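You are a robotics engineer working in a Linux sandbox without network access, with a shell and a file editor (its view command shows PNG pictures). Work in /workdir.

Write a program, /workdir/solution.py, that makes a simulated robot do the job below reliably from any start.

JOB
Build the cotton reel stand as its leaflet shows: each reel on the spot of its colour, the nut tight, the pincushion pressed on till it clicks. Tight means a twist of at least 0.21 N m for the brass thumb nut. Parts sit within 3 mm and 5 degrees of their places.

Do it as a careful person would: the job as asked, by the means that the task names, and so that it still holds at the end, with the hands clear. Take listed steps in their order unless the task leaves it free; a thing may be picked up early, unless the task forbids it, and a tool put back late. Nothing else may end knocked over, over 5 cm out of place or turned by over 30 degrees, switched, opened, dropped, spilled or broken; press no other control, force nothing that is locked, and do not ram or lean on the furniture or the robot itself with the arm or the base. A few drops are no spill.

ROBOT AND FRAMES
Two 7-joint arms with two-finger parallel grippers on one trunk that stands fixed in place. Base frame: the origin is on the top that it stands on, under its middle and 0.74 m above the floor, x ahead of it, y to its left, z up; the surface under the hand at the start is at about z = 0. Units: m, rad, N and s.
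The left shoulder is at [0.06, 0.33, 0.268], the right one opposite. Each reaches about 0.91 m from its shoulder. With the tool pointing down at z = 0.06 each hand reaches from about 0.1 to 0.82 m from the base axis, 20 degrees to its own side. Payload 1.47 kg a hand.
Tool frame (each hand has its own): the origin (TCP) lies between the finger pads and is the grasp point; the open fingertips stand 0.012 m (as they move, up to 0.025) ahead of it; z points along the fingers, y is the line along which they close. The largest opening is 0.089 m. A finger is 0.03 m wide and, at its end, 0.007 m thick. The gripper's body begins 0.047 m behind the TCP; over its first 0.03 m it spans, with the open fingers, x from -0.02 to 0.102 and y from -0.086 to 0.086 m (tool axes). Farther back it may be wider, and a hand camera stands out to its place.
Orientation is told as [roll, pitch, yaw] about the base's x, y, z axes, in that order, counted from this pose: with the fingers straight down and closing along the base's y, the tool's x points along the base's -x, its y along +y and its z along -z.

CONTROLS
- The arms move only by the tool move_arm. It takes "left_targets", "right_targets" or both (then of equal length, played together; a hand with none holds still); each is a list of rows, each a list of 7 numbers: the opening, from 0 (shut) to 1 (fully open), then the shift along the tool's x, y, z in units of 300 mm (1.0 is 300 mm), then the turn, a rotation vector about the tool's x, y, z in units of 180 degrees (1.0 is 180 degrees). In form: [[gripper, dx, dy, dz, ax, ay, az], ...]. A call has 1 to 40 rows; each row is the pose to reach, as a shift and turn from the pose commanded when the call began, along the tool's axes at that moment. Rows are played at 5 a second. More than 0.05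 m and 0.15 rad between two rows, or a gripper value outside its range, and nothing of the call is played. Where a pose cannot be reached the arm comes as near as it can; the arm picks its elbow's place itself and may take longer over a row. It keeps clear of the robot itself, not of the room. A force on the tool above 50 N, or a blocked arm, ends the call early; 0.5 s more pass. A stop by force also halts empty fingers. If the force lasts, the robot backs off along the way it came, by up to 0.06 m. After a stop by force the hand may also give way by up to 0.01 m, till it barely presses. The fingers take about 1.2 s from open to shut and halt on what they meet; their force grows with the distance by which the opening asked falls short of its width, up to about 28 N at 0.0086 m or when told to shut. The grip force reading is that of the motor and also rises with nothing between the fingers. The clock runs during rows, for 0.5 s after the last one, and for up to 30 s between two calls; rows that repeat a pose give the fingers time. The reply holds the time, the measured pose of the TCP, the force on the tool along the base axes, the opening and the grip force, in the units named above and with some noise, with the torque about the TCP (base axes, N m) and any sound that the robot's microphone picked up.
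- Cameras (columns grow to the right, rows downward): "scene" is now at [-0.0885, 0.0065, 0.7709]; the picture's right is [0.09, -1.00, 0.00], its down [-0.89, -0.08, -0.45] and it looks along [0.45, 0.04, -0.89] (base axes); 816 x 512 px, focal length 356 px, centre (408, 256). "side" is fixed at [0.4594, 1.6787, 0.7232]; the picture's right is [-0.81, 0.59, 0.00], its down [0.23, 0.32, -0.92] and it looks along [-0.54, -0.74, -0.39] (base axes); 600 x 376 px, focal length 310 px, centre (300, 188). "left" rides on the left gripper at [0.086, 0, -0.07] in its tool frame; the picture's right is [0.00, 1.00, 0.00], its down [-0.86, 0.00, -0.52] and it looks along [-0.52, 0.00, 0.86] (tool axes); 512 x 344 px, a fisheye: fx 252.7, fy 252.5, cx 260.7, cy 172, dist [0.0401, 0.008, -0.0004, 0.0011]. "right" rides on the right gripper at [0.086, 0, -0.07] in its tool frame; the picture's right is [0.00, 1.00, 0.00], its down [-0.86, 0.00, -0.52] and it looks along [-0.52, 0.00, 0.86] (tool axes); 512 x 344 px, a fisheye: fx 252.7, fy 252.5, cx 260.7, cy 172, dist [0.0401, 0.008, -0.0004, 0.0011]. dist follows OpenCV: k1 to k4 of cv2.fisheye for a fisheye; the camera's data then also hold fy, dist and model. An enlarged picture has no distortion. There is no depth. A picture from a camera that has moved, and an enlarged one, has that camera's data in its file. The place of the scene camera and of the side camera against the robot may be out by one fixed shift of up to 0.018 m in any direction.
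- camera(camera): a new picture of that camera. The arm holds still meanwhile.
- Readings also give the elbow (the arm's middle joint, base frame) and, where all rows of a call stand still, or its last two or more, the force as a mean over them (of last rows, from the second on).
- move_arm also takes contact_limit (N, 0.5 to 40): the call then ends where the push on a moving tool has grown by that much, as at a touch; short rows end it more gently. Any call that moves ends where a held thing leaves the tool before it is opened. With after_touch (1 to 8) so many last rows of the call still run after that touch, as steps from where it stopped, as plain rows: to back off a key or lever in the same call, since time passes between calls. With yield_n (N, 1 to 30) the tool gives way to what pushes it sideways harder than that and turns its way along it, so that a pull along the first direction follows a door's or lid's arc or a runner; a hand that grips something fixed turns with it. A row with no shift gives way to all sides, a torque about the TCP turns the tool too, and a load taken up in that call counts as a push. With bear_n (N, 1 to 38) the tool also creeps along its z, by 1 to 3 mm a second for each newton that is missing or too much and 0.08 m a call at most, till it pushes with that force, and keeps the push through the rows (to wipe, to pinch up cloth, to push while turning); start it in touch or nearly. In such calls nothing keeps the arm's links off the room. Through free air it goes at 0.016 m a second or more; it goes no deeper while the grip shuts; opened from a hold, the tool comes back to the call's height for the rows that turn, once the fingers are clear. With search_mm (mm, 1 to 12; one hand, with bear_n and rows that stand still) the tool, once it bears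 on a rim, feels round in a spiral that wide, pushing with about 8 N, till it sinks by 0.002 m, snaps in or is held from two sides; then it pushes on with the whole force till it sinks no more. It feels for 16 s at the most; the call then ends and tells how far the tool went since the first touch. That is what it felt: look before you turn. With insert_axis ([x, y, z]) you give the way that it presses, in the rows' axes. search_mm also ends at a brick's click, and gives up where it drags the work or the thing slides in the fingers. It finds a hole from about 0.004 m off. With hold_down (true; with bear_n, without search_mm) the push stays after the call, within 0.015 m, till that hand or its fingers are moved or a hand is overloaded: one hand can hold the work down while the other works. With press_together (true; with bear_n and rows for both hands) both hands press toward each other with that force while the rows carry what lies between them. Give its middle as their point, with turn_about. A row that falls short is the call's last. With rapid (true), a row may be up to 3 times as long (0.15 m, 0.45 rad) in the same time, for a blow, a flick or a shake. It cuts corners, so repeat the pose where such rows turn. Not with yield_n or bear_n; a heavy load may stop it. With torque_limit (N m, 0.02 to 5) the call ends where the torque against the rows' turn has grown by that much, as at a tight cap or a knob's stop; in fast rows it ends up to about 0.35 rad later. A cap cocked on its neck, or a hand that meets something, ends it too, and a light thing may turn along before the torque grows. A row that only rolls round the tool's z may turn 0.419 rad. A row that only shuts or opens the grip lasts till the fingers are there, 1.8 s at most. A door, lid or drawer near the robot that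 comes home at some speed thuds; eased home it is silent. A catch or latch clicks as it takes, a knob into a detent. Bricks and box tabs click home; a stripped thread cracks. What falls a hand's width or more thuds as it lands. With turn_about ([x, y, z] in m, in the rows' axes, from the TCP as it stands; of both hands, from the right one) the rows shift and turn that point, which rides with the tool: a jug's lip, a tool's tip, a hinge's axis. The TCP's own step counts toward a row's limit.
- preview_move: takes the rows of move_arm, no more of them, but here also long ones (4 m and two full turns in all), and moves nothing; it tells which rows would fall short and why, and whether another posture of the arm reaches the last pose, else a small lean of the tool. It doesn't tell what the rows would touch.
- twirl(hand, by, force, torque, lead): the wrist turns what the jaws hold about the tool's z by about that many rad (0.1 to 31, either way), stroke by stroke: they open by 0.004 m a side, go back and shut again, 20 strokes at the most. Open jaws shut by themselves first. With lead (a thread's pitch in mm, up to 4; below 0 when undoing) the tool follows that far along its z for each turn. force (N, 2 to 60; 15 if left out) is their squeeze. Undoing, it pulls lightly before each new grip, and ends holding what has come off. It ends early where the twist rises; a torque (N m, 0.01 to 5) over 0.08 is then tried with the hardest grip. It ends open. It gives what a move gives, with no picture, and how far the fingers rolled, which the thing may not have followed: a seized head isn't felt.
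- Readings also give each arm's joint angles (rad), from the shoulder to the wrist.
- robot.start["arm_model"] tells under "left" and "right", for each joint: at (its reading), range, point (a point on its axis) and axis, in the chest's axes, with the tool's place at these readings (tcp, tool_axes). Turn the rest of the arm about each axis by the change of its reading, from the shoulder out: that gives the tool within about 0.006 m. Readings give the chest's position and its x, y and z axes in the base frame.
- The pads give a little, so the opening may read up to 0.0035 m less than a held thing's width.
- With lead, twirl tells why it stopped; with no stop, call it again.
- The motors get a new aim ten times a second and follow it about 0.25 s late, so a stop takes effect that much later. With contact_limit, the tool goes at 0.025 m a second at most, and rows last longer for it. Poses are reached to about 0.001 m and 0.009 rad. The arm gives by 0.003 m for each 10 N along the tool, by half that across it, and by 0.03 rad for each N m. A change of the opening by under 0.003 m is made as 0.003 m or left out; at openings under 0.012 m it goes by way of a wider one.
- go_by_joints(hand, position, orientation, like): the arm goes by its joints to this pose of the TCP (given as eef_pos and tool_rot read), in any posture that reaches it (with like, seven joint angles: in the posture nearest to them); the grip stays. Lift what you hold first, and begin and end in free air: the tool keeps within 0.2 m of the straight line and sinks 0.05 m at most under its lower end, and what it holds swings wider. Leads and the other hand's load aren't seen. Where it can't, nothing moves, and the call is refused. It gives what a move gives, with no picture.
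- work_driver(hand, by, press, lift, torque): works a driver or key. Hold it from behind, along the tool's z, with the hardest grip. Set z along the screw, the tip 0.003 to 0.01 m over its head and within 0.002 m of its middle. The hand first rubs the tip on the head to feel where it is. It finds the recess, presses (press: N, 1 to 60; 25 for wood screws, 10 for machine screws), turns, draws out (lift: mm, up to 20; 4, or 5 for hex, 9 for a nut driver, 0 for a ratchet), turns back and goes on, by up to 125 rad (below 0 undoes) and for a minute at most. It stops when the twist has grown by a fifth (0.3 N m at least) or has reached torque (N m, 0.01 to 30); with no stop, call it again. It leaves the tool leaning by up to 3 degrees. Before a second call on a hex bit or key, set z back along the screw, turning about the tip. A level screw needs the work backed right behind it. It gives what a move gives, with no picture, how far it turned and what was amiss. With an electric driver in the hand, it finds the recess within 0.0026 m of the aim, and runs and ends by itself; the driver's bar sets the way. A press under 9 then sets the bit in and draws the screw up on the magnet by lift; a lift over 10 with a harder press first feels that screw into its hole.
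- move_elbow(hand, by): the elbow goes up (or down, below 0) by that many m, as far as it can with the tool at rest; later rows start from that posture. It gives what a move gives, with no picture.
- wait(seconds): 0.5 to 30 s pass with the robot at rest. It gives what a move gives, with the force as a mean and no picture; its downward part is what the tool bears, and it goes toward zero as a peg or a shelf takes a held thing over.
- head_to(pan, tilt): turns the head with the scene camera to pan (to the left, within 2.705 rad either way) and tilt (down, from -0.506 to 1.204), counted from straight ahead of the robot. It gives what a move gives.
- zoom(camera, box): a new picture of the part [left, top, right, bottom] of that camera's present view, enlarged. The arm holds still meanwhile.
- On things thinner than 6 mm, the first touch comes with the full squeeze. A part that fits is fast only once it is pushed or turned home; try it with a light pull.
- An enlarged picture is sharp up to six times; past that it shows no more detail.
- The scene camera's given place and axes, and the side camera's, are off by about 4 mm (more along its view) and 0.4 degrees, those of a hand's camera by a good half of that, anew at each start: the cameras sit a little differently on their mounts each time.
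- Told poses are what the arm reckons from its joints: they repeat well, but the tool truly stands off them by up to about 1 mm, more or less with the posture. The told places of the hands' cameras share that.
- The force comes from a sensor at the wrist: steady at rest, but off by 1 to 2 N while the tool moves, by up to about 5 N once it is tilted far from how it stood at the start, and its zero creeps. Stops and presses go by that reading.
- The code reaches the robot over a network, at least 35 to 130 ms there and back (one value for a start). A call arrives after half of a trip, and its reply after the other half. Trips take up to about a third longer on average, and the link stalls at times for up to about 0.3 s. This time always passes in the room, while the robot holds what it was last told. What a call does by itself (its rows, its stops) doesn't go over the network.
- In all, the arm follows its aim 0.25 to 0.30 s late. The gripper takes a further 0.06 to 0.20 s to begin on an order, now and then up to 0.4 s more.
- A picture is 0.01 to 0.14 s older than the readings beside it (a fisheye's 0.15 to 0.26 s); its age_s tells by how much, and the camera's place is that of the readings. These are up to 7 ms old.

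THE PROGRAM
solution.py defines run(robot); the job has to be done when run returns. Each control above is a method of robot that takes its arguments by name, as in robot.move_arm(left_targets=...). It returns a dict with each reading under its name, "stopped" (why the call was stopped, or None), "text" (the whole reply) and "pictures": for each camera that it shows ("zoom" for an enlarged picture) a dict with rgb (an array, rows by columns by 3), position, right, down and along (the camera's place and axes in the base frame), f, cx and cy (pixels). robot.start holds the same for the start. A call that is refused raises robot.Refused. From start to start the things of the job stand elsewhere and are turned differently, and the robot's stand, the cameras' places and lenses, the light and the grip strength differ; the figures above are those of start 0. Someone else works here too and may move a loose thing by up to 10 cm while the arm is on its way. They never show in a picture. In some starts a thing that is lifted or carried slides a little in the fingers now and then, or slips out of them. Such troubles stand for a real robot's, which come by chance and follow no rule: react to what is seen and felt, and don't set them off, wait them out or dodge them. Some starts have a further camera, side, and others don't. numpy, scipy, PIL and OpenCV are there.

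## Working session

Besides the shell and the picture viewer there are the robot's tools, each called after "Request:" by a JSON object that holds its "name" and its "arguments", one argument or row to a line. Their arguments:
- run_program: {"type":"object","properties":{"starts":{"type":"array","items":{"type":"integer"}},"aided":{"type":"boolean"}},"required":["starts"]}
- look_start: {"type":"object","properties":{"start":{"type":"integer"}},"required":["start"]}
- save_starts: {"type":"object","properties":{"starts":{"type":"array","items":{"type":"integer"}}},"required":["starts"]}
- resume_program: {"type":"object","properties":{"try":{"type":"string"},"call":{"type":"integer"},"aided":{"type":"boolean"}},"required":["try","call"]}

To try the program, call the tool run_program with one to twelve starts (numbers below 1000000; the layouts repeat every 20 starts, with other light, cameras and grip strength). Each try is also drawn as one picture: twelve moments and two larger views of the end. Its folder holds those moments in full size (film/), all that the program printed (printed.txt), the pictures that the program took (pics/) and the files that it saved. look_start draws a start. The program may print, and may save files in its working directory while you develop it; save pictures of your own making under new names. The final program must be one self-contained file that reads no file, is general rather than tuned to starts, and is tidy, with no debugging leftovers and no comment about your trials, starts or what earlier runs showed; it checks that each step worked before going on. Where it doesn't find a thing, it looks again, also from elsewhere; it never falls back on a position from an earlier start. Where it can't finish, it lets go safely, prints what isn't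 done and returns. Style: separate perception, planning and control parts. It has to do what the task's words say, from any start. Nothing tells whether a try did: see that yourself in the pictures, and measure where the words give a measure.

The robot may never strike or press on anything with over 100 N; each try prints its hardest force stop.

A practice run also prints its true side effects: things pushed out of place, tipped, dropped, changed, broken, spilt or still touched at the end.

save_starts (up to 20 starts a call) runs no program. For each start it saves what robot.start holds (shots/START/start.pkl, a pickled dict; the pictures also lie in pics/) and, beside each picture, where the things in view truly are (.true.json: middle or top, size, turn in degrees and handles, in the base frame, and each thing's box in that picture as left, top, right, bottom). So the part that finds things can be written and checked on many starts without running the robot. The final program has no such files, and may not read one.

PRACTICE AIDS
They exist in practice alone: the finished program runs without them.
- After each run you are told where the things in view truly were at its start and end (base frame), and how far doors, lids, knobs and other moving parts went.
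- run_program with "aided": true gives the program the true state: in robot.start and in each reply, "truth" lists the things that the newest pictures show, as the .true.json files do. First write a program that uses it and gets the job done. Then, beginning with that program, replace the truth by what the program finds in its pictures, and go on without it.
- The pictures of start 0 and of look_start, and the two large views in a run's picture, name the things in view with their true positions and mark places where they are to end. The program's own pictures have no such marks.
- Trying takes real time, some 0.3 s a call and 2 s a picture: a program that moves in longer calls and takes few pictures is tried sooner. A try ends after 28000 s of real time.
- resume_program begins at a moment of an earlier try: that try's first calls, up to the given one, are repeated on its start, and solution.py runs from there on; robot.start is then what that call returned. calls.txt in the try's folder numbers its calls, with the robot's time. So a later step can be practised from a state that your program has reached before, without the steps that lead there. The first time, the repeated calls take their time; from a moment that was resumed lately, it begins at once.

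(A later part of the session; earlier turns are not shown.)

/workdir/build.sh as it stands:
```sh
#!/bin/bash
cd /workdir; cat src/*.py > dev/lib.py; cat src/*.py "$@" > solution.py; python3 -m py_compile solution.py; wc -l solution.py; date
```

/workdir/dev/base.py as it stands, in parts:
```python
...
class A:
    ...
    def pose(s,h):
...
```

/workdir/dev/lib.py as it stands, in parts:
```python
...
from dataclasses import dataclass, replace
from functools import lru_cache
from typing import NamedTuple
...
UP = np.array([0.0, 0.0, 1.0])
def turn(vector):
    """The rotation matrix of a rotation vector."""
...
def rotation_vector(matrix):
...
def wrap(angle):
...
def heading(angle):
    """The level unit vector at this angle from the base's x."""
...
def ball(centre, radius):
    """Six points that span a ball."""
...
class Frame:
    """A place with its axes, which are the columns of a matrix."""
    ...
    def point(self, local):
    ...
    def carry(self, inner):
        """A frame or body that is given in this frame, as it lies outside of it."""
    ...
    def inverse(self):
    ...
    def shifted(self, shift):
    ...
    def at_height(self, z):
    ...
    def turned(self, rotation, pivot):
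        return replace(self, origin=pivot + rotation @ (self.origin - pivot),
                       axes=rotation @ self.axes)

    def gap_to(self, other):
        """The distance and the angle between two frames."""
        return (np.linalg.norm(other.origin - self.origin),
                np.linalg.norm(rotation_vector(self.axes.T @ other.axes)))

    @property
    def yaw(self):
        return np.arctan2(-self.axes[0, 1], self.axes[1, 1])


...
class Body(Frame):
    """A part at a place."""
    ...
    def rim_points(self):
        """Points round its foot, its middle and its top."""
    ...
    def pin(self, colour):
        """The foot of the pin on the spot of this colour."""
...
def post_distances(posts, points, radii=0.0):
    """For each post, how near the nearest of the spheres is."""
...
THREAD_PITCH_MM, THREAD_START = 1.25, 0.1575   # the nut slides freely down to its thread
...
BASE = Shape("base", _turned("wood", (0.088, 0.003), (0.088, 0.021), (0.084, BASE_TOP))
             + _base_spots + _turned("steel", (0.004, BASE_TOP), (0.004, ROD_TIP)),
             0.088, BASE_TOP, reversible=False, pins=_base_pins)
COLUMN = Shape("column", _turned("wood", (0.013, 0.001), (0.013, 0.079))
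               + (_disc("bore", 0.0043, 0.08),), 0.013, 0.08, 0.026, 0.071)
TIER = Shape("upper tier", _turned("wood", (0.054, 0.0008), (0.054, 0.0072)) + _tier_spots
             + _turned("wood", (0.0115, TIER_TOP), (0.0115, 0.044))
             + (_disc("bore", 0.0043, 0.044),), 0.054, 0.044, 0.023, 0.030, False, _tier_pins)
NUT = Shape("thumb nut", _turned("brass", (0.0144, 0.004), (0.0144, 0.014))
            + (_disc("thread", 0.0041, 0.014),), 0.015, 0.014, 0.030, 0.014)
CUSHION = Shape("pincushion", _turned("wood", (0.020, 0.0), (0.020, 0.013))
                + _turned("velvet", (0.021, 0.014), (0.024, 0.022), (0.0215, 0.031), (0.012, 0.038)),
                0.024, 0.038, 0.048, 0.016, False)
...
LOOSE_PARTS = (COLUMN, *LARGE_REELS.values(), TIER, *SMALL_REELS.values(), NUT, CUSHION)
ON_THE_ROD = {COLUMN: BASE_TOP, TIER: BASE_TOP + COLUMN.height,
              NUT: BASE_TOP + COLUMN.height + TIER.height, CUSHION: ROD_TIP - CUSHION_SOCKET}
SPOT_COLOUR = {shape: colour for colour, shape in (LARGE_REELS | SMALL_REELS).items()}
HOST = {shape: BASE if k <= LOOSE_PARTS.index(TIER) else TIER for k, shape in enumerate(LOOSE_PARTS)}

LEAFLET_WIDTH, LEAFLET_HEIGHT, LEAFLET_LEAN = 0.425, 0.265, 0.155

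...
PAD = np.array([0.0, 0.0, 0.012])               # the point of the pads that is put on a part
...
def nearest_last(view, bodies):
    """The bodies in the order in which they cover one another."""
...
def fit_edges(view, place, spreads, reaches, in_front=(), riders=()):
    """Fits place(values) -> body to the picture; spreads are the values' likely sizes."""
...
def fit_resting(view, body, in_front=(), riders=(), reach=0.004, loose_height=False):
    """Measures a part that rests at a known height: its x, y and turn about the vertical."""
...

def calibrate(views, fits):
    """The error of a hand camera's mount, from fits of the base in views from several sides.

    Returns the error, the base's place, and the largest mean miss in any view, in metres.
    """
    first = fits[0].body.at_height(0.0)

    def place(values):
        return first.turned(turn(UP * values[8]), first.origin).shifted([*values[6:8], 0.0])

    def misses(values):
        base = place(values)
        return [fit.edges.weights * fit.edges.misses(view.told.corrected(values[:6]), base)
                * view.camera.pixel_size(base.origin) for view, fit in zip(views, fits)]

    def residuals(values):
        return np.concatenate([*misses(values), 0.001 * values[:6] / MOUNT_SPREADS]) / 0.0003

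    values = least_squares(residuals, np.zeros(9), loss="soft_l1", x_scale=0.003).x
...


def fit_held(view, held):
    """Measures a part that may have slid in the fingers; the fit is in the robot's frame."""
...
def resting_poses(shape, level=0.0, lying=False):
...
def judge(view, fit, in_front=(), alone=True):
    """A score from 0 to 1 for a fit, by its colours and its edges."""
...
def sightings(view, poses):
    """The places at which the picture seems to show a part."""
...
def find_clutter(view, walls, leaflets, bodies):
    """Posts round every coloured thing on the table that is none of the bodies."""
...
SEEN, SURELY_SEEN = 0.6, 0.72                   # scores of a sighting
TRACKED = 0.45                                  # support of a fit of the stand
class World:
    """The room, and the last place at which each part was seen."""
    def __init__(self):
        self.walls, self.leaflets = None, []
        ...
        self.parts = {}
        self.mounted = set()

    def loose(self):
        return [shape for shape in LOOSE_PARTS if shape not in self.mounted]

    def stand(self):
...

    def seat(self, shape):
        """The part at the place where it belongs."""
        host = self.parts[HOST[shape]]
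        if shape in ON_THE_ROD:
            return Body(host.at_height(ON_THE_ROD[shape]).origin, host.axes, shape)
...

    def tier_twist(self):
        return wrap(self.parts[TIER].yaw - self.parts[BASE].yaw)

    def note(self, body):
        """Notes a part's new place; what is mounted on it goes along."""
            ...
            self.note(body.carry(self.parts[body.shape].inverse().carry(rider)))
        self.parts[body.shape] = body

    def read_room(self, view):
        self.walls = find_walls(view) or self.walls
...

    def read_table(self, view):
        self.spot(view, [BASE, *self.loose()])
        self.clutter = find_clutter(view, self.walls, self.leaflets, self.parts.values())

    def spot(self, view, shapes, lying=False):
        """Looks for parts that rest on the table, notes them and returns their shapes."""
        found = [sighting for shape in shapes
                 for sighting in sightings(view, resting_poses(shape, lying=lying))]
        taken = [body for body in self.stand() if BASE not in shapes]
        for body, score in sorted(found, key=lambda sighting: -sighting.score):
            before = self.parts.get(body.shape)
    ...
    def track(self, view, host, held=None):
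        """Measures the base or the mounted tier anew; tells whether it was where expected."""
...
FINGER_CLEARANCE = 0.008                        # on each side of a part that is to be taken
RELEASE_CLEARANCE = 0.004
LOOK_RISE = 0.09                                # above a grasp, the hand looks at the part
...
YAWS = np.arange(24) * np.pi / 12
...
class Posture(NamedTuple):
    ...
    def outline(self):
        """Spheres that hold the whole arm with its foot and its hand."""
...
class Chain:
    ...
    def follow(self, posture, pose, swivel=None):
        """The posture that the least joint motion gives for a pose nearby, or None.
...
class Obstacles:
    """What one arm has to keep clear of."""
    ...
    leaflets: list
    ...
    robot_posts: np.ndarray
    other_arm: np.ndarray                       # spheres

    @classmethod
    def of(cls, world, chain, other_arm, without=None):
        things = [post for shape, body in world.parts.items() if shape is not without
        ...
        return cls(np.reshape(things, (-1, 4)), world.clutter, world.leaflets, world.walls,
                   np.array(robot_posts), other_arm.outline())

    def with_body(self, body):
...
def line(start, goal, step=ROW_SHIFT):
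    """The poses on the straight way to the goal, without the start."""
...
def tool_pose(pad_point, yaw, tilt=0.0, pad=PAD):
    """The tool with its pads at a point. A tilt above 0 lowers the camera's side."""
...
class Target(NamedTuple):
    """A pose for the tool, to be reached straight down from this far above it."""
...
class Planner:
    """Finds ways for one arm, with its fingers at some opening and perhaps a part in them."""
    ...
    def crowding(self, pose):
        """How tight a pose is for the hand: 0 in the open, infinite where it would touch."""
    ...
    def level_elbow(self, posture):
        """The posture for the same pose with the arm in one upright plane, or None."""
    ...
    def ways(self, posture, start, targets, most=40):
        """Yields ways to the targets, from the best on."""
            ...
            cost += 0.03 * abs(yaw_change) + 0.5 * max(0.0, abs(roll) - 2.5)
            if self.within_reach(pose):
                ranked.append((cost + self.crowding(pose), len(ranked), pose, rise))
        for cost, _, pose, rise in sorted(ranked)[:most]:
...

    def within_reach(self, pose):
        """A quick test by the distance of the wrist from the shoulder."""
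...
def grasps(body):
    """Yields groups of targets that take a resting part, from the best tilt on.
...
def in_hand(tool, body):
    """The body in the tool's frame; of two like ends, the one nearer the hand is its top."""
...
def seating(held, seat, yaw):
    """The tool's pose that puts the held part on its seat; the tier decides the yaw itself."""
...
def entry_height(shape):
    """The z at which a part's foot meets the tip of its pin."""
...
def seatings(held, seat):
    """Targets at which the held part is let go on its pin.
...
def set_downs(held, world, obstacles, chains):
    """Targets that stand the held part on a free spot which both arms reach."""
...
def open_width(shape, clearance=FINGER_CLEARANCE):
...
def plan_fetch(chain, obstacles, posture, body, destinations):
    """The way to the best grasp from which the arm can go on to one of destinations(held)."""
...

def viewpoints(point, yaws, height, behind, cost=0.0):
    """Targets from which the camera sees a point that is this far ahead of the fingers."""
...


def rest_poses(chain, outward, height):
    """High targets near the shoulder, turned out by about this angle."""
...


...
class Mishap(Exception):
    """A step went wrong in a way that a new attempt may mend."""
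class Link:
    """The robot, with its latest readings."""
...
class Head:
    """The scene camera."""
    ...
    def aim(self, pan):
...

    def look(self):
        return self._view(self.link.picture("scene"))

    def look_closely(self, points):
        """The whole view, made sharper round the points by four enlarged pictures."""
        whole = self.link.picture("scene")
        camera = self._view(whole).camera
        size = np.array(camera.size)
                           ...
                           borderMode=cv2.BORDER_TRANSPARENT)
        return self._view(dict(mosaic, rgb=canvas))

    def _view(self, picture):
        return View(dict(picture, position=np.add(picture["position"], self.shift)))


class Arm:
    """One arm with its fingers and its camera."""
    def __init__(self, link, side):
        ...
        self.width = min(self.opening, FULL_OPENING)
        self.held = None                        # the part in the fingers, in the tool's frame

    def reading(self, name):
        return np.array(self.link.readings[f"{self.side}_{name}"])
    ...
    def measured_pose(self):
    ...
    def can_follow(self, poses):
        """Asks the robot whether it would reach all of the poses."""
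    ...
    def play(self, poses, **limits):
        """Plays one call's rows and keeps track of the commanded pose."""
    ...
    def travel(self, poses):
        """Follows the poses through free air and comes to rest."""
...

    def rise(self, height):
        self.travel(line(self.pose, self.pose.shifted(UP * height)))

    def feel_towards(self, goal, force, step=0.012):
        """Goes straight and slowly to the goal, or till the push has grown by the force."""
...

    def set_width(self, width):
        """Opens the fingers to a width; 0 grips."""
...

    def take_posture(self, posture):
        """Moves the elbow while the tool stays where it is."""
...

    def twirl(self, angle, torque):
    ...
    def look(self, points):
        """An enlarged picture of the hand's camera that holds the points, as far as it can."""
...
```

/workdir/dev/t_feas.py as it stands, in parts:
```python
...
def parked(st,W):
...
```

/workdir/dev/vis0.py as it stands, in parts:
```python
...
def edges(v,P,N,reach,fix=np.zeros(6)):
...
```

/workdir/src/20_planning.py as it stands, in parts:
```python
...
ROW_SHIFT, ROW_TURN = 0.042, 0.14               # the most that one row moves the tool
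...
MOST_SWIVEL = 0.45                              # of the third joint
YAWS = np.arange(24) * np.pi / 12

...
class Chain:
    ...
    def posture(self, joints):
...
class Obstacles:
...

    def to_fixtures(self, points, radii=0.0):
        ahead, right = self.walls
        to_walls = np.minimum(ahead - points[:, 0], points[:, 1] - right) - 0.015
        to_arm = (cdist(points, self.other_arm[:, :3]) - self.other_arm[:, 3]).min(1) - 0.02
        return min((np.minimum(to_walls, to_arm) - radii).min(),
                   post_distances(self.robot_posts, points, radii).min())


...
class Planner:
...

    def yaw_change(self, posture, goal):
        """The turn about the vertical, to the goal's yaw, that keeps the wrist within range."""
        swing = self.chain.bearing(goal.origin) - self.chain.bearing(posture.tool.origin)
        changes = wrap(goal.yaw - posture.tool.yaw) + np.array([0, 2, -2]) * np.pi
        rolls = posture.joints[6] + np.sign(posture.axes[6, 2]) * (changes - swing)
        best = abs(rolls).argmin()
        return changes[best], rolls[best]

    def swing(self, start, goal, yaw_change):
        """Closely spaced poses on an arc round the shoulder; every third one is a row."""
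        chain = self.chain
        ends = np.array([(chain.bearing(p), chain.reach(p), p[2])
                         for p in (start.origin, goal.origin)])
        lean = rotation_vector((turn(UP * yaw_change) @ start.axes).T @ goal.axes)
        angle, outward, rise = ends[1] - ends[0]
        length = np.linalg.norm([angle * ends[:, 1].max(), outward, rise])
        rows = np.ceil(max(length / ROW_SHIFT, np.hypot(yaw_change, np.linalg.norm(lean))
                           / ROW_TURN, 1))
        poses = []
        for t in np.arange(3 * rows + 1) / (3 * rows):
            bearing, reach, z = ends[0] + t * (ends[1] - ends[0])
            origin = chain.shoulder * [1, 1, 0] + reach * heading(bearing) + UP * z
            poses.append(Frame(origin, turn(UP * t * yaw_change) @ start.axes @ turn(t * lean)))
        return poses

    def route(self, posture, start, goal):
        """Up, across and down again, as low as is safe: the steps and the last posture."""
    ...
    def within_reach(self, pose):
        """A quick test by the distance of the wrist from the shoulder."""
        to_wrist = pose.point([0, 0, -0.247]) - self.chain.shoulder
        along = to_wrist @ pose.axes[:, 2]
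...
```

```bash
cd /workdir; python3 - <<'EOF'
p='src/20_planning.py'; s=open(p).read()
a=s.index('    def yaw_change('); b=s.index('    def route(')
s=s[:a]+'''    def yaw_change(self, posture, goal):
        """The turn about the vertical, to the goal's yaw, that keeps the wrist within range."""
        swing = self.chain.bearing(goal.point(WRIST)) - self.chain.bearing(posture.tool.point(WRIST))
        changes = wrap(goal.yaw - posture.tool.yaw) + np.array([0, 2, -2]) * np.pi
        rolls = posture.joints[6] + np.sign(posture.axes[6, 2]) * (changes - swing)
        best = abs(rolls).argmin()
        return changes[best], rolls[best]

    def swing(self, start, goal, yaw_change):
        """Closely spaced poses that take the wrist round the shoulder; every third is a row."""
        chain = self.chain
        ends = np.array([(chain.bearing(p), chain.reach(p), p[2])
                         for p in (start.point(WRIST), goal.point(WRIST))])
        lean = rotation_vector((turn(UP * yaw_change) @ start.axes).T @ goal.axes)

        def pose_at(t):
            bearing, reach, z = ends[0] + t * (ends[1] - ends[0])
            wrist = chain.shoulder * [1, 1, 0] + reach * heading(bearing) + UP * z
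            axes = turn(UP * t * yaw_change) @ start.axes @ turn(t * lean)
            return Frame(wrist - axes @ WRIST, axes)

        tenths = [pose_at(t).gap_to(pose_at(t + 0.1)) for t in (0.0, 0.45, 0.9)]
        rows = int(10 * np.max(np.divide(tenths, (ROW_SHIFT, ROW_TURN)))) + 1
        return [pose_at(t) for t in np.linspace(0, 1, 3 * rows + 1)]

'''+s[b:]
s=s.replace("pose.point([0, 0, -0.247]) - self","pose.point(WRIST) - self")
s=s.replace("YAWS = np","WRIST = np.array([0.0, 0.0, -0.247])            # in the tool's frame\nYAWS = np",1)
s=s.replace("post_distances(self.robot_posts, points, radii).min())","post_distances(self.robot_posts, points, radii).min() + 0.008)")
s=s.replace("""    def to_fixtures(self, points, radii=0.0):
""","""    def to_fixtures(self, points, radii=0.0):
        \"\"\"The distance to the walls and the robot, less what is uncertain about each.\"\"\"
""")
open(p,'w').write(s)
EOF
./build.sh; cd dev; export OMP_NUM_THREADS=1 OPENBLAS_NUM_THREADS=1; (timeout 570 python3 t_feas.py 0 1 2 3 4 5 6 7 8 9 & timeout 570 python3 t_feas.py 10 11 12 13 14 15 16 17 18 19; wait)
```

```text
1478 solution.py
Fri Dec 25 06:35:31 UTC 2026
10 col:R2.3 red:r2.5/t0.3 ora:r1.7 yel:R1.6 gre:R1.2 blu:R2.1 pur:r3.4/t0.6 tie:r2.0 swh:r3.8/t0.6 sbl:r1.9 spi:r2.1 nut:r1.3 pin:r1.4 24
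11 col:L2.3 red:L1.6 ora:R1.5 yel:R1.4 gre:L1.7 blu:L1.6 pur:L1.7 tie:R2.2 swh:R1.6 sbl:R1.7 spi:r3.9/t0.6 nut:r2.4/t0.3 pin:R2.1/t0.3 32
0 col:l3.1/t0.3 red:L1.6 ora:L1.7 yel:L2.5/t0.3 gre:L1.3 blu:L1.3 pur:L2.9/t0.3 tie:R2.2 swh:R1.7 sbl:L1.7 spi:R2.0 nut:R1.5 pin:R1.2 81
12 col:L1.9 red:L2.2/t0.3 ora:l1.3 yel:L1.3 gre:L1.6 blu:L1.5 pur:L2.6/t0.3 tie:r3.8/t0.3 swh:R1.8 sbl:R1.6 spi:R1.7 nut:R1.4 pin:R1.1 70
1 col:R2.3 red:R1.6 ora:R1.9 yel:R1.7 gre:R1.8 blu:L1.7 pur:R2.6/t0.3 tie:R1.9 swh:RELAY['r'] sbl:R3.2/t0.3 spi:r3.1/t0.3 nut:R1.3 pin:r1.1 56
13 col:L3.0/t0.3 red:L1.7 ora:L1.8 yel:L1.6 gre:L1.5 blu:L1.5 pur:R1.6 tie:R2.1 swh:R1.8 sbl:R1.9 spi:L1.9 nut:R1.5 pin:r1.8 22
2 col:L2.1 red:L1.5 ora:l4.3/t-0.6 yel:l3.3/t0.6 gre:L1.3 blu:L1.5 pur:L2.9/t0.3 tie:R2.2 swh:R1.8 sbl:L1.7 spi:r3.5/t-0.3 nut:R1.5 pin:R1.3 41
14 col:R2.1 red:L1.5 ora:L1.4 yel:L2.7/t0.3 gre:L1.6 blu:R2.2/t0.3 pur:R1.7 tie:r1.9 swh:r2.3 sbl:r1.5 spi:r1.6 nut:r1.2 pin:r1.2 37
3 col:l3.5/t0.6 red:L1.6 ora:R1.7 yel:l2.6/t0.3 gre:L1.4 blu:L1.5 pur:L2.9/t0.3 tie:R2.2 swh:R3.0/t0.3 sbl:RELAY[] spi:L1.7 nut:R2.4/t0.3 pin:R1.3 48
15 col:l2.2 red:L1.7 ora:L1.6 yel:L1.5 gre:L1.5 blu:l3.0/t0.3 pur:L1.9 tie:R3.9/t0.3 swh:R2.0 sbl:l3.4/t0.3 spi:R1.8 nut:R1.6 pin:r1.6 41
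16 col:L2.3 red:R1.4 ora:L1.7 yel:L1.6 gre:L1.5 blu:R1.4 pur:L1.8 tie:R2.3 swh:R1.8 sbl:R1.9 spi:R1.8 nut:r3.3/t0.6 pin:R1.3 27
4 col:L2.4 red:L1.8 ora:R1.5 yel:L1.6 gre:l3.0/t0.3 blu:R1.5 pur:R1.6 tie:R2.2 swh:r3.6/t0.3 sbl:R1.7 spi:R1.6 nut:r1.4 pin:R1.2 51
17 col:L2.1 red:L1.3 ora:l1.7 yel:L1.4 gre:L1.8 blu:R1.6 pur:L1.7 tie:r3.9/t0.3 swh:L1.7 sbl:L1.8 spi:L1.9 nut:R1.6 pin:R1.4 51
5 col:L2.8/t0.3 red:l3.1/t0.6 ora:L1.6 yel:L1.3 gre:L1.5 blu:L1.4 pur:L1.6 tie:R2.2 swh:R1.8 sbl:L1.6 spi:r3.1/t0.3 nut:R1.5 pin:R1.2 38
18 col:l2.3 red:L2.3/t0.3 ora:L1.3 yel:L1.4 gre:L1.9 blu:L1.6 pur:L1.6 tie:R2.3 swh:r3.6/t0.3 sbl:R1.8 spi:R2.0 nut:L1.4 pin:R1.4 26
19 col:L2.1 red:R1.4 ora:L2.8/t0.3 yel:L1.5 gre:L1.3 blu:L1.3 pur:l3.7/t0.6 tie:R2.5 swh:R1.8 sbl:R1.9 spi:L1.8 nut:RELAY['r'] pin:R2.3/t0.3 25
6 col:L2.2 red:L2.5/t0.3 ora:L1.4 yel:L1.4 gre:L1.3 blu:L3.1/t0.3 pur:L2.9/t0.3 tie:R2.1 swh:R1.7 sbl:L1.7 spi:r1.7 nut:L1.5 pin:R2.1/t0.3 53
7 col:L2.0 red:L1.5 ora:L1.6 yel:L1.4 gre:L1.4 blu:L1.2 pur:L1.9 tie:R2.3 swh:r3.2/t0.3 sbl:R1.9 spi:R1.9 nut:R1.6 pin:R1.3 28
8 col:L2.1 red:L1.4 ora:L1.6 yel:L1.7 gre:L1.6 blu:r2.7/t0.3 pur:L1.8 tie:R2.3 swh:R1.7 sbl:R1.7 spi:L1.7 nut:R1.4 pin:R2.2/t0.3 55
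9 col:L2.1 red:R1.5 ora:L1.5 yel:L2.5/t0.3 gre:L1.4 blu:R1.6 pur:L1.6 tie:R2.3 swh:R1.8 sbl:L1.7 spi:L2.2 nut:L1.4 pin:R1.4 34
```

```bash
cd /workdir; python3 - <<'EOF'
p='src/20_planning.py'; s=open(p).read()
s=s.replace('''    other_arm: np.ndarray                       # spheres
''','''    other_arm: np.ndarray                       # spheres
    refused: tuple = ()                         # poses that the robot would not go to
''')
s=s.replace("def of(cls, world, chain, other_arm, without=None):","def of(cls, world, chain, other_arm, without=None, refused=()):")
s=s.replace("np.array(robot_posts), other_arm.outline())","np.array(robot_posts), other_arm.outline(), tuple(refused))")
s=s.replace('''            if self.within_reach(pose):
''','''            if self.within_reach(pose) and not any(map(pose.is_near, self.obstacles.refused)):
''')
s=s.replace('''def viewpoints(''','''def hemmed_in(world, chain, other_arm, shape):
    """Whether the stand, built up to this part's turn, will leave the hand no room to take it."""
    obstacles = Obstacles.of(world, chain, other_arm)
    base = world.parts[BASE]
    for earlier in LOOSE_PARTS[:LOOSE_PARTS.index(shape)]:
        obstacles = obstacles.with_body(final_place(base, earlier))
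    planner = Planner(chain, obstacles, open_width(shape))
    return all(planner.crowding(target.pose) == np.inf
               for group in grasps(world.parts[shape]) for target in group)


def viewpoints(''',1)
s=s.replace('''def rest_poses(''','''def calibration_viewpoints(chain, base, quarter):
    """Targets that see the base from one of four sides, from two heights in turn."""
    yaws = chain.bearing(base.origin) + (quarter + 0.5) * np.pi / 2 + np.array([0.0, -0.3, 0.3])
    return (viewpoints(base.origin, yaws, 0.13, 0.11) * (quarter % 2)
            + viewpoints(base.origin, yaws, 0.23, 0.0, 1.0)
            + viewpoints(base.origin, yaws, 0.23, 0.08, 1.0))


def search_points(world, near):
    """Points all over the table, from those closest to any of the given places on."""
    points = [np.array([x, y, 0.0]) for x in (0.1, 0.32, 0.54)
              for y in np.arange(0.5, world.walls[1], -0.2)]
    return sorted(points, key=lambda point: cdist([point], near).min())


def rest_poses(''',1)
open(p,'w').write(s)

p='src/00_head.py'; s=open(p).read()
s=s.replace('''    @property
    def yaw(self):''','''    def is_near(self, other, distance=0.008, angle=0.12):
        return bool(np.all(np.less(self.gap_to(other), (distance, angle))))

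    @property
    def yaw(self):''')
s=s.replace('''LEAFLET_WIDTH, LEAFLET_HEIGHT, LEAFLET_LEAN =''','''
def seat_on(host, shape):
    """A part at its place on the base or the tier."""
    if shape in ON_THE_ROD:
        return Body(host.at_height(ON_THE_ROD[shape]).origin, host.axes, shape)
    return Body(host.pin(SPOT_COLOUR[shape]), host.axes, shape)


def final_place(base, shape):
    return seat_on(base if HOST[shape] is BASE else seat_on(base, TIER), shape)


LEAFLET_WIDTH, LEAFLET_HEIGHT, LEAFLET_LEAN =''',1)
open(p,'w').write(s)

p='src/15_world.py'; s=open(p).read()
a=s.index('    def seat(self, shape):'); b=s.index('    def tier_twist')
s=s[:a]+'''    def seat(self, shape):
        return seat_on(self.parts[HOST[shape]], shape)

'''+s[b:]
s=s.replace('''    def read_table(self, view):
        self.spot(view, [BASE, *self.loose()])
        self.clutter = find_clutter(view, self.walls, self.leaflets, self.parts.values())

    def spot(self, view, shapes, lying=False):
        """Looks for parts that rest on the table, notes them and returns their shapes."""
        found = [sighting for shape in shapes
                 for sighting in sightings(view, resting_poses(shape, lying=lying))]
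''','''    def read_table(self, view):
        self.parts = {}
        self.spot(view, [BASE, *LOOSE_PARTS])
        self.clutter = find_clutter(view, self.walls, self.leaflets, self.parts.values())

    def spot(self, view, shapes):
        """Looks for parts that rest on the table, notes them and returns their shapes."""
        found = [sighting for shape in shapes for lying in {False, shape in self.fallen}
                 for sighting in sightings(view, resting_poses(shape, lying=lying))]
''')
s=s.replace('''        self.mounted = set()
''','''        self.mounted = set()
        self.lost = set()                       # not where they were last seen
        self.fallen = set()                     # these may lie on their sides
''')
s=s.replace('''        self.parts[body.shape] = body
''','''        self.parts[body.shape] = body
        self.lost.discard(body.shape)
''')
s+='''
    def confirm(self, view, shape):
        """The part as the picture shows it on its pin, or None."""
        seat = self.seat(shape)
        if shape is NUT:
            seat = self.parts[NUT] if NUT in self.mounted else seat.at_height(THREAD_START)
        order = nearest_last(view, [seat] + [b for b in self.stand() if b.shape is not shape])
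        in_front = order[[body.shape for body in order].index(shape) + 1:]
        fit = fit_on_pin(view, seat, in_front)
        return fit.body if judge(view, fit, in_front, alone=False).score > SEEN else None
'''
open(p,'w').write(s)

p='src/10_perception.py'; s=open(p).read()
s=s.replace('''def calibrate(views, fits):''','''def fit_on_pin(view, body, in_front):
    """Measures a part on its pin, on which it may stand higher or lower than expected."""
    def place(values):
        return body.turned(turn(UP * values[3]), body.origin).shifted(values[:3])

    spreads = [0.0003, 0.0003, 0.01, 0.3 * bool(body.shape.pins)]
    return fit_edges(view, place, spreads, (0.004, 0.0025, 0.0012, 0.0008), in_front)


def calibrate(views, fits):''')
open(p,'w').write(s)

p='src/30_control.py'; s=open(p).read()
s=s.replace('''        self.held = None                        # the part in the fingers, in the tool's frame
''','''        self.held = None                        # the part in the fingers, in the tool's frame
        self.refused = []                       # targets that the robot would not go to
''')
s=s.replace('''    def rise(self, height):''','''    def follow(self, way):
        """Takes the steps of a way as far as the robot agrees; tells whether it got there."""
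        for kind, leg in itertools.groupby(way.steps, type):
            leg = list(leg)
            if kind is Posture:
                self.take_posture(leg[-1])
            elif self.can_follow(leg + line(way.above, way.target) * (leg[-1] is way.steps[-1])):
                self.travel(leg)
            else:
                self.refused.append(way.target)
                return False
        return True

    def rise(self, height):''')
s=s.replace('''    def set_width(self, width):''','''    def feel_round(self):
        """Bears down on a rim and feels round it till the held part sinks."""
        down = (-self.pose.axes[2]).tolist()
        reply = self.play([self.pose] * 3, bear_n=8, search_mm=3, insert_axis=down)
        self.pose = self.measured_pose
        return reply

    def set_width(self, width):''')
s=s.replace('''    def look(self):
        return self._view(self.link.picture("scene"))
''','''    def look(self):
        return self.view_of(self.link.picture("scene"))
''')
s=s.replace('''        """The whole view, made sharper''','''        """The whole picture, made sharper''')
s=s.replace("camera = self._view(whole).camera","camera = self.view_of(whole).camera")
s=s.replace("return self._view(dict(mosaic, rgb=canvas))","return dict(mosaic, rgb=canvas)")
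s=s.replace("def _view(self, picture):","def view_of(self, picture):")
open(p,'w').write(s)
EOF
cat > src/40_task.py <<'EOF'


# ======================================================================================
# The job
# ======================================================================================

ATTEMPTS = 7
PARKED, LOOKOUT = (0.7, 0.48), (-0.35, 0.55)    # how far out and how high an idle arm is
TOUCH_FORCE, SLIDE_FORCE = 8.0, 10.0
PRESS_FORCES = (22.0, 30.0, 38.0)
NUT_TORQUE = 0.32


class Unfinished(Exception):
    """The job can't be taken any further."""


class Job:
    """Builds the stand step by step. Between two steps both arms are parked."""

    def __init__(self, robot):
        self.link = Link(robot)
        self.head = Head(self.link)
        self.arms = [Arm(self.link, side) for side in ("left", "right")]
        self.world = World()
        self.tight = False

    def build(self):
        self.look_round()
        for shape in LOOSE_PARTS:
            if all(hemmed_in(self.world, arm.chain, self.other(arm).posture, shape)
                   for arm in self.arms):
                self.persist(self.move_aside, shape)
        for shape in LOOSE_PARTS:
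            self.persist(self.mount, shape)
            if shape is NUT:
                self.persist(self.tighten)

    def undone(self):
        left = [f"the {shape.name} is not in its place" for shape in self.world.loose()]
        return left + ["the nut is not tight"] * (not self.tight)

    def persist(self, step, *arguments):
        """Repeats a step till it works."""
        for arm in self.arms:
            arm.refused.clear()
        for _ in range(ATTEMPTS):
            try:
                return step(*arguments)
            except Mishap as mishap:
                print(f"Trying again: {mishap}.")
                self.withdraw()
        raise Unfinished(f"{ATTEMPTS} attempts at one step failed")

    # ---- Getting about ---------------------------------------------------------------

    def other(self, arm):
        return self.arms[1 - self.arms.index(arm)]

    def obstacles(self, arm, without=None):
        without = arm.held.shape if arm.held else without
        return Obstacles.of(self.world, arm.chain, self.other(arm).posture, without, arm.refused)

    def planner(self, arm):
        width = open_width(arm.held.shape, RELEASE_CLEARANCE) if arm.held else arm.opening
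        return Planner(arm.chain, self.obstacles(arm), width, arm.held)

    def go(self, arm, targets):
        """Takes the arm to above the best of the targets; returns the way, or None."""
        for _ in range(4):
            way = next(self.planner(arm).ways(arm.posture, arm.pose, targets), None)
            if way is None or arm.follow(way):
                return way
        return None

    def rest(self, arm, place=PARKED):
        targets = rest_poses(arm.chain, *place)
        if not any(arm.pose.is_near(target.pose) for target in targets):
            if not self.go(arm, targets):
                raise Mishap(f"the {arm.side} arm has no way to its rest")
        level = self.planner(arm).level_elbow(arm.posture)
        if level and abs(arm.posture.joints[2]) > 0.15:
            arm.take_posture(level)

    def withdraw(self):
        """After a mishap, takes the hands up and away from whatever they were at."""
        for arm in self.arms:
            try:
                if arm.held and not arm.holds():
                    self.world.lost.add(arm.held.shape)
                    self.world.fallen.add(arm.held.shape)
                    arm.held = None
                if not arm.held and arm.width == 0:
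                    arm.set_width(arm.opening + 2 * RELEASE_CLEARANCE)
                if arm.pose.origin[2] < 0.22:
                    arm.rise(min(0.22 - arm.pose.origin[2], LOOK_RISE))
                if not arm.held:
                    self.rest(arm)
            except Mishap as mishap:
                print(f"While withdrawing: {mishap}.")

    # ---- Finding things --------------------------------------------------------------

    def look_round(self):
        """Learns the room, finds every part and calibrates the cameras."""
        self.persist(self.find_room)
        picture = self.persist(self.find_base)
        seen = fit_resting(self.head.view_of(picture), self.world.parts[BASE], loose_height=True)
        for arm in self.arms:
            self.persist(self.rest, self.other(arm))
            self.persist(self.calibrate, arm)
        base = self.world.parts[BASE]
        shift = base.origin - seen.body.origin
        if np.linalg.norm(shift) < 0.035:
            self.head.shift = shift
            self.world.read_table(self.head.view_of(picture))
            self.world.note(base)
        self.persist(self.rest, self.arms[-1])
        for shape in LOOSE_PARTS:
            if shape not in self.world.parts:
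                self.persist(self.sweep, shape)

    def find_room(self):
        for pan in (-0.12, -0.35, 0.1):
            self.head.aim(pan)
            self.world.read_room(self.head.look())
            if self.world.walls:
                return
        raise Unfinished("the ends of the table can't be seen")

    def survey(self):
        """A sharp picture of the table from the head, with the arms out of its way."""
        for arm in self.arms:
            self.rest(arm, LOOKOUT)
        self.world.read_room(self.head.look())
        right = max(self.world.walls[1], -0.75)
        return self.head.look_closely(np.array([(x, y, 0.0) for x in (0.0, 0.68)
                                                for y in (right, 0.6)]))

    def find_base(self):
        picture = self.survey()
        self.world.read_table(self.head.view_of(picture))
        if BASE not in self.world.parts:
            self.sweep(BASE)
        return picture

    def calibrate(self, arm):
        """Finds how the hand's camera sits on its mount, from views of the bare base."""
        if BASE in self.world.lost:
            self.search(BASE)
            self.rest(self.other(arm))
        views, fits = [], []
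        for quarter in range(4):
            base = self.world.parts[BASE]
            if not self.go(arm, calibration_viewpoints(arm.chain, base, quarter)):
                continue
            view = arm.look(ball(base.middle, 1.25 * BASE.radius))
            if self.world.spot(view, [BASE]):
                views.append(view)
                fits.append(fit_resting(view, self.world.parts[BASE], loose_height=True))
        if len(views) < 2:
            self.world.lost.add(BASE)
            raise Mishap(f"the {arm.side} hand did not see the base twice")
        mount_error, base, miss = calibrate(views, fits)
        if miss > 0.0005:
            raise Mishap(f"the {arm.side} hand's views of the base disagree")
        arm.mount_error = mount_error
        self.world.note(base)

    def search(self, shape):
        """Looks for a part that has gone from its place: from the head, then with the hands."""
        seen = self.world.spot(self.head.view_of(self.survey()), {shape, *self.world.loose()})
        if shape not in seen:
            self.sweep(shape)
        for arm in self.arms:
            self.rest(arm)

    def sweep(self, shape):
        """Looks over the table with the hands, first where the arms hide it from the head."""
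        near = [arm.chain.shoulder * [1.5, 1.4, 0.0] for arm in self.arms]
        if shape in self.world.parts:
            near = [self.world.parts[shape].origin]
        for point in search_points(self.world, near):
            for arm in sorted(self.arms, key=lambda arm: arm.chain.reach(point)):
                self.rest(self.other(arm))
                if self.go(arm, viewpoints(point, YAWS[::2], 0.3, 0.13)):
                    view = arm.look(ball(point, 0.3))
                    if shape in self.world.spot(view, {shape, *self.world.loose()}):
                        return self.rest(arm)
                    break
        raise Unfinished(f"the {shape.name} can't be found")

    # ---- Taking a part ---------------------------------------------------------------

    def holder(self):
        return next((arm for arm in self.arms if arm.held), None)

    def fetch(self, shape, destinations):
        """Takes a part with an arm that can go on to destinations(arm, held); None if none can."""
        if shape in self.world.lost:
            self.search(shape)
        body = self.world.parts[shape]
        plans = [(plan_fetch(arm.chain, self.obstacles(arm, shape), arm.posture, body,
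                             partial(destinations, arm)), arm) for arm in self.arms]
        plans = [(way, arm) for way, arm in plans if way]
        if not plans:
            return None
        way, arm = min(plans, key=lambda plan: plan[0].cost)
        arm.set_width(open_width(shape))
        if not arm.follow(way):
            raise Mishap(f"the {arm.side} arm can't take the {shape.name} that way")
        self.grasp(arm, body, way.target)
        return arm

    def grasp(self, arm, expected, planned):
        """From above a part, looks at it, goes down and grips it."""
        shape, world = expected.shape, self.world
        if shape not in world.spot(arm.look(ball(expected.middle, 0.12)), world.loose()):
            world.lost.add(shape)
            raise Mishap(f"the {shape.name} is not where it was")
        body = world.parts[shape]
        target = body.carry(expected.inverse().carry(planned))
        if not target.is_near(planned, 0.02, 0.2) or self.planner(arm).crowding(target) == np.inf:
            raise Mishap(f"things round the {shape.name} have moved")
        arm.travel(line(arm.pose, target.shifted(UP * 0.055)))
        if arm.feel_towards(target, TOUCH_FORCE)["stopped"]:
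            raise Mishap(f"the fingers met something beside the {shape.name}")
        self.measure_between_fingers(arm, body)
        arm.set_width(0.0)
        if not arm.holds(shape):
            raise Mishap(f"the fingers did not close on the {shape.name}")
        arm.held = self.measure_between_fingers(arm, body)
        arm.rise(LOOK_RISE)

    def measure_between_fingers(self, arm, body):
        view = arm.look(ball(body.middle, 1.2 * max(body.shape.radius, body.shape.height / 2)))
        fit = fit_resting(view, body)
        if fit.support < TRACKED or not fit.body.is_near(body, 0.005):
            raise Mishap(f"the {body.shape.name} is not between the fingers")
        return in_hand(view.tool, fit.body)

    def to_seat(self, _arm, held):
        return seatings(held, self.world.seat(held.shape))

    def to_free_spot(self, arm, held):
        return set_downs(held, self.world, self.obstacles(arm, held.shape),
                         [arm.chain for arm in self.arms])

    def move_aside(self, shape):
        """Stands a part on a free spot, from where either arm can take it straight."""
        arm = self.holder() or self.fetch(shape, self.to_free_spot)
        if arm is None:
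            self.world.lost.add(shape)
            raise Mishap(f"neither arm can take the {shape.name}")
        way = self.go(arm, self.to_free_spot(arm, arm.held))
        if way is None:
            raise Mishap(f"there is no free spot for the {shape.name}")
        arm.travel(line(arm.pose, way.target.shifted(UP * 0.03)))
        arm.feel_towards(way.target.shifted(UP * -0.003), TOUCH_FORCE / 2)
        self.world.note(arm.pose.carry(arm.held).at_height(0.0))
        arm.let_go(FINGER_CLEARANCE)
        arm.rise(LOOK_RISE)
        self.rest(arm)

    # ---- Putting a part in its place -------------------------------------------------

    def mount(self, shape):
        if shape in self.world.mounted:
            return
        arm = self.holder() or self.fetch(shape, self.to_seat)
        way = arm and self.go(arm, self.to_seat(arm, arm.held))
        if way is None:
            self.move_aside(shape)
            return self.mount(shape)
        goal = self.line_up(arm, way)
        self.slide_down(arm, goal)
        if shape is CUSHION:
            self.press(arm)
        arm.let_go(RELEASE_CLEARANCE)
        arm.rise(LOOK_RISE if shape is not COLUMN else 0.11)
        self.inspect(arm, shape)
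        self.rest(arm)

    def line_up(self, arm, way):
        """Over the pin, measures both the stand and the held part; returns where to let go."""
        shape, world = arm.held.shape, self.world
        if not arm.holds():
            raise Mishap(f"the {shape.name} slipped out of the fingers")
        foot = way.target.carry(arm.held).origin[2]
        view = arm.look(np.vstack([world.parts[HOST[shape]].rim_points(),
                                   arm.pose.carry(arm.held).rim_points()]))
        fit = fit_held(view, arm.held)
        if fit.support > TRACKED and not view.tool.carry(arm.held).is_near(fit.body, 0.001, 0.03):
            arm.held = in_hand(view.tool, fit.body)
        if not world.track(view, HOST[shape], arm.held):
            raise Mishap("the stand is not where it was")
        goal = seating(arm.held, world.seat(shape).at_height(foot), way.target.yaw)
        arm.travel(line(arm.pose, goal.shifted(UP * (entry_height(shape) + 0.005 - foot))))
        return goal

    def slide_down(self, arm, goal):
        """Lowers the held part on its pin and feels for the way where it catches."""
        for _ in range(4):
            arm.feel_towards(goal, SLIDE_FORCE)
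            if not arm.holds():
                raise Mishap(f"the {arm.held.shape.name} slipped out of the fingers")
            if arm.measured_pose.origin[2] < goal.origin[2] + 0.003:
                return
            arm.feel_round()
            goal = arm.pose.at_height(goal.origin[2])
        raise Mishap(f"the {arm.held.shape.name} does not slide down")

    def press(self, arm):
        for force in PRESS_FORCES:
            reply = arm.feel_towards(arm.pose.shifted(UP * -0.012), force, step=0.002)
            if "snap" in reply["text"] or "click" in reply["text"]:
                return arm.rise(0.0003 * force)
        raise Mishap("the pincushion did not click")

    def inspect(self, arm, shape):
        """Checks in a picture that a part which was let go sits in its place."""
        world = self.world
        seat = world.seat(shape)
        view = arm.look(np.vstack([world.parts[HOST[shape]].rim_points(), seat.rim_points()]))
        body = world.confirm(view, shape)
        allowed = THREAD_START - seat.origin[2] + 0.003 if shape is NUT else 0.0025
        if body is None or body.origin[2] > seat.origin[2] + allowed:
            world.lost.add(shape)
            world.fallen.add(shape)
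            raise Mishap(f"the {shape.name} is not in its place")
        world.note(body if shape is NUT else body.at_height(seat.origin[2]))
        world.mounted.add(shape)

    def tighten(self):
        """Runs the nut down its thread till it takes the torque."""
        world = self.world
        top = world.seat(NUT).at_height(world.parts[NUT].origin[2] + NUT.grip_height).origin
        targets = [Target(tool_pose(top, yaw), rise=0.05) for yaw in YAWS]
        for arm in sorted(self.arms, key=lambda arm: abs(arm.chain.reach(top) - 0.35)):
            arm.set_width(open_width(NUT, RELEASE_CLEARANCE))
            way = self.go(arm, targets)
            if way:
                break
        else:
            raise Mishap("neither arm can stand over the nut")
        if not world.track(arm.look(world.parts[TIER].rim_points()), TIER):
            raise Mishap("the stand is not where it was")
        goal = tool_pose(world.seat(NUT).at_height(top[2]).origin, way.target.yaw)
        arm.travel(line(arm.pose, goal.shifted(UP * 0.03)))
        if arm.feel_towards(goal, TOUCH_FORCE)["stopped"]:
            raise Mishap("the fingers met something beside the nut")
        for _ in range(8):
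            stopped = arm.twirl(9.0, NUT_TORQUE)["stopped"]
            if stopped:
                break
        arm.rise(0.06)
        sunk = top[2] - (arm.pose.point(PAD)[2] - 0.06)
        world.note(world.parts[NUT].at_height(max(ON_THE_ROD[NUT], top[2] - NUT.grip_height - sunk)))
        nut = world.confirm(arm.look(world.parts[TIER].rim_points()), NUT)
        if nut:
            world.note(nut)
        if not (stopped and "torque" in stopped and nut and nut.origin[2] < ON_THE_ROD[NUT] + 0.002):
            raise Mishap(f"the nut is not tight yet ({stopped})")
        self.tight = True
        self.rest(arm)

    def let_go_safely(self):
        """Stands whatever is held on the table and takes the hands away."""
        arm = self.holder()
        try:
            if arm:
                self.move_aside(arm.held.shape)
        except Mishap as mishap:
            print(f"Could not set the part down: {mishap}.")
        self.withdraw()


def run(robot):
    job = Job(robot)
    try:
        job.build()
    except Unfinished as reason:
        job.let_go_safely()
        print(f"Stopped because {reason}. Not done: {'; '.join(job.undone())}.")
    else:
        print("The stand is built.")
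EOF
python3 - <<'EOF'
p='/workdir/src/30_control.py'; s=open(p).read()
s=s.replace('''    def take_posture(self''','''    def holds(self, shape=None):
        """Whether the fingers stand as far apart as this part, or the held one, is wide."""
        return -0.006 < self.opening - (shape or self.held.shape).grip_width < 0.003

    def let_go(self, clearance):
        self.set_width(open_width(self.held.shape, clearance))
        self.held = None

    def take_posture(self''')
open(p,'w').write(s)
p='/workdir/src/00_head.py'; s=open(p).read()
s=s.replace("import lru_cache","import lru_cache, partial")
open(p,'w').write(s)
EOF
cat > dev/log.py <<'EOF'


# ---- development logging (never part of the final file)
import pickle, time, traceback, sys
np.set_printoptions(precision=4, suppress=True, linewidth=200)
_LOG = []; _L = {}
def _note(*a):
    _L['f'].write(f"[{_L['n']:3d} {_L['link'].readings['time_s']:6.1f}] " + ' '.join(str(round(float(x), 4)) if isinstance(x, (float, np.floating)) else str(x) for x in a) + '\n'); _L['f'].flush()
def _mm(v): return np.round(np.asarray(v) * 1000, 1).tolist()
def _wrap(cls, name, after=None, before=None):
    orig = getattr(cls, name)
    def f(*a, **k):
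        if before: before(*a, **k)
        r = orig(*a, **k)
        if after: after(r, *a, **k)
        return r
    setattr(cls, name, f)
class _G:
    def __getattr__(s, k): return globals()[k]
    def __setattr__(s, k, v): globals()[k] = v
def _after_call(r, link, control, **k):
    _L['n'] += 1
    t = r if isinstance(r, str) else r['text']
    if control == 'preview_move':
        if 'every' not in t: _note('PREVIEW', t[:200])
        return
    extra = [l for l in t.split('\n') if not l.startswith(('left_', 'right_', 'time_s', 'chest', 'head ')) and l.strip()]
    if control in ('move_arm', 'twirl', 'go_by_joints') and (r['stopped'] or 'heard' in t or 'search_mm' in k or control == 'twirl'):
        side = k.get('hand') or ('left' if 'left_targets' in k else 'right')
        _note('  *', control, {a: b for a, b in k.items() if 'targets' not in a and a not in ('like', 'position', 'orientation')}, r[side + '_eef_pos'], 'F', r[side + '_force'], 'open', r[side + '_opening'], ' | '.join(extra)[:420])
    if control in ('camera', 'zoom'):
        _L['pic'] = r['pictures'][k['camera'] if control == 'camera' else 'zoom']; _L['truth'] = r.get('truth')
_wrap(Link, 'call', _after_call)
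def _state(job):
    w = job.world; B = lambda b: b and (b.shape.name, b.origin, b.axes)
    return dict(parts=[B(b) for b in w.parts.values()], mounted=[s.name for s in w.mounted], held=[B(a.held) for a in job.arms], walls=w.walls, leaflets=w.leaflets, clutter=w.clutter,
                joints=[a.posture.joints for a in job.arms])
def _after_look(v, arm, pts):
    pic = dict(_L['pic'])
    _LOG.append(dict(n=_L['n'], tag=sys._getframe(2).f_code.co_name, side=arm.side, pic=pic, mount=arm.mount_error, opening=arm.opening, truth=_L['truth'], state=_state(_L['job'])))
_wrap(Arm, 'look', _after_look)
_wrap(Job, 'mount', before=lambda j, s: _note('== mount', s.name))
_wrap(Job, 'move_aside', before=lambda j, s: _note('== aside', s.name))
_wrap(Job, 'search', before=lambda j, s: _note('== search', s.name))
_wrap(Job, 'sweep', before=lambda j, s: _note('== sweep', s.name))
_wrap(Job, 'look_round', lambda r, j: _note('shift', _mm(j.head.shift), 'walls', j.world.walls))
_wrap(_G(), 'calibrate', lambda r, v, f: _note('calib', len(v), _mm(r[0]), 'base', r[1].origin, round(np.degrees(r[1].yaw), 1), 'miss', _mm(r[2])))
_wrap(Job, 'grasp', before=lambda j, a, e, p: _note('grasp', a.side, 'tilt', round(-np.arcsin(p.axes[2, 0]), 2), 'yaw', round(np.degrees(p.yaw)), e.origin))
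def _after_fit(r, view, *a, **k):
    who = sys._getframe(2).f_code.co_name
    if who in ('measure_between_fingers', 'track', 'line_up', 'confirm'):
        b0 = view.tool.carry(a[0]) if who == 'line_up' else a[0]
        d = r.body.origin - b0.origin
        _note('   ', who[:7], r.body.shape.name[:8], 'sup', round(r.support, 2), 'n', len(r.edges.local) if r.edges else 0, 'd', _mm(d @ view.tool.axes if who[0] in 'ml' else d), 'rot', np.round(np.degrees(rotation_vector(r.body.axes @ b0.axes.T)), 1).tolist())
for _n in ('fit_resting', 'fit_held', 'fit_on_pin'): _wrap(_G(), _n, _after_fit)
_wrap(_G(), 'judge', lambda r, *a, **k: _note('    judge', round(r.score, 2)) if k.get('alone') is False else None)
_mi = Mishap.__init__
def _minit(s, m): _mi(s, m); _note('!! MISHAP', m)
Mishap.__init__ = _minit
_ji = Job.__init__
def _jinit(s, robot): _ji(s, robot); _L.update(job=s, link=s.link, n=0, f=open('trace.txt', 'w'))
Job.__init__ = _jinit
_run = run
def run(robot):
    try:
        _run(robot)
    except Exception:
        _note(traceback.format_exc()); print(traceback.format_exc()[-300:])
    finally:
        _note('end cpu', round(time.process_time()))
        pickle.dump(_LOG, open('looks.pkl', 'wb'))
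EOF
./build.sh dev/log.py; python3 -m pyflakes dev/lib.py
```

```text
2025 solution.py
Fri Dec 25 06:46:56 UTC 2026
python3.13: No module named pyflakes
```

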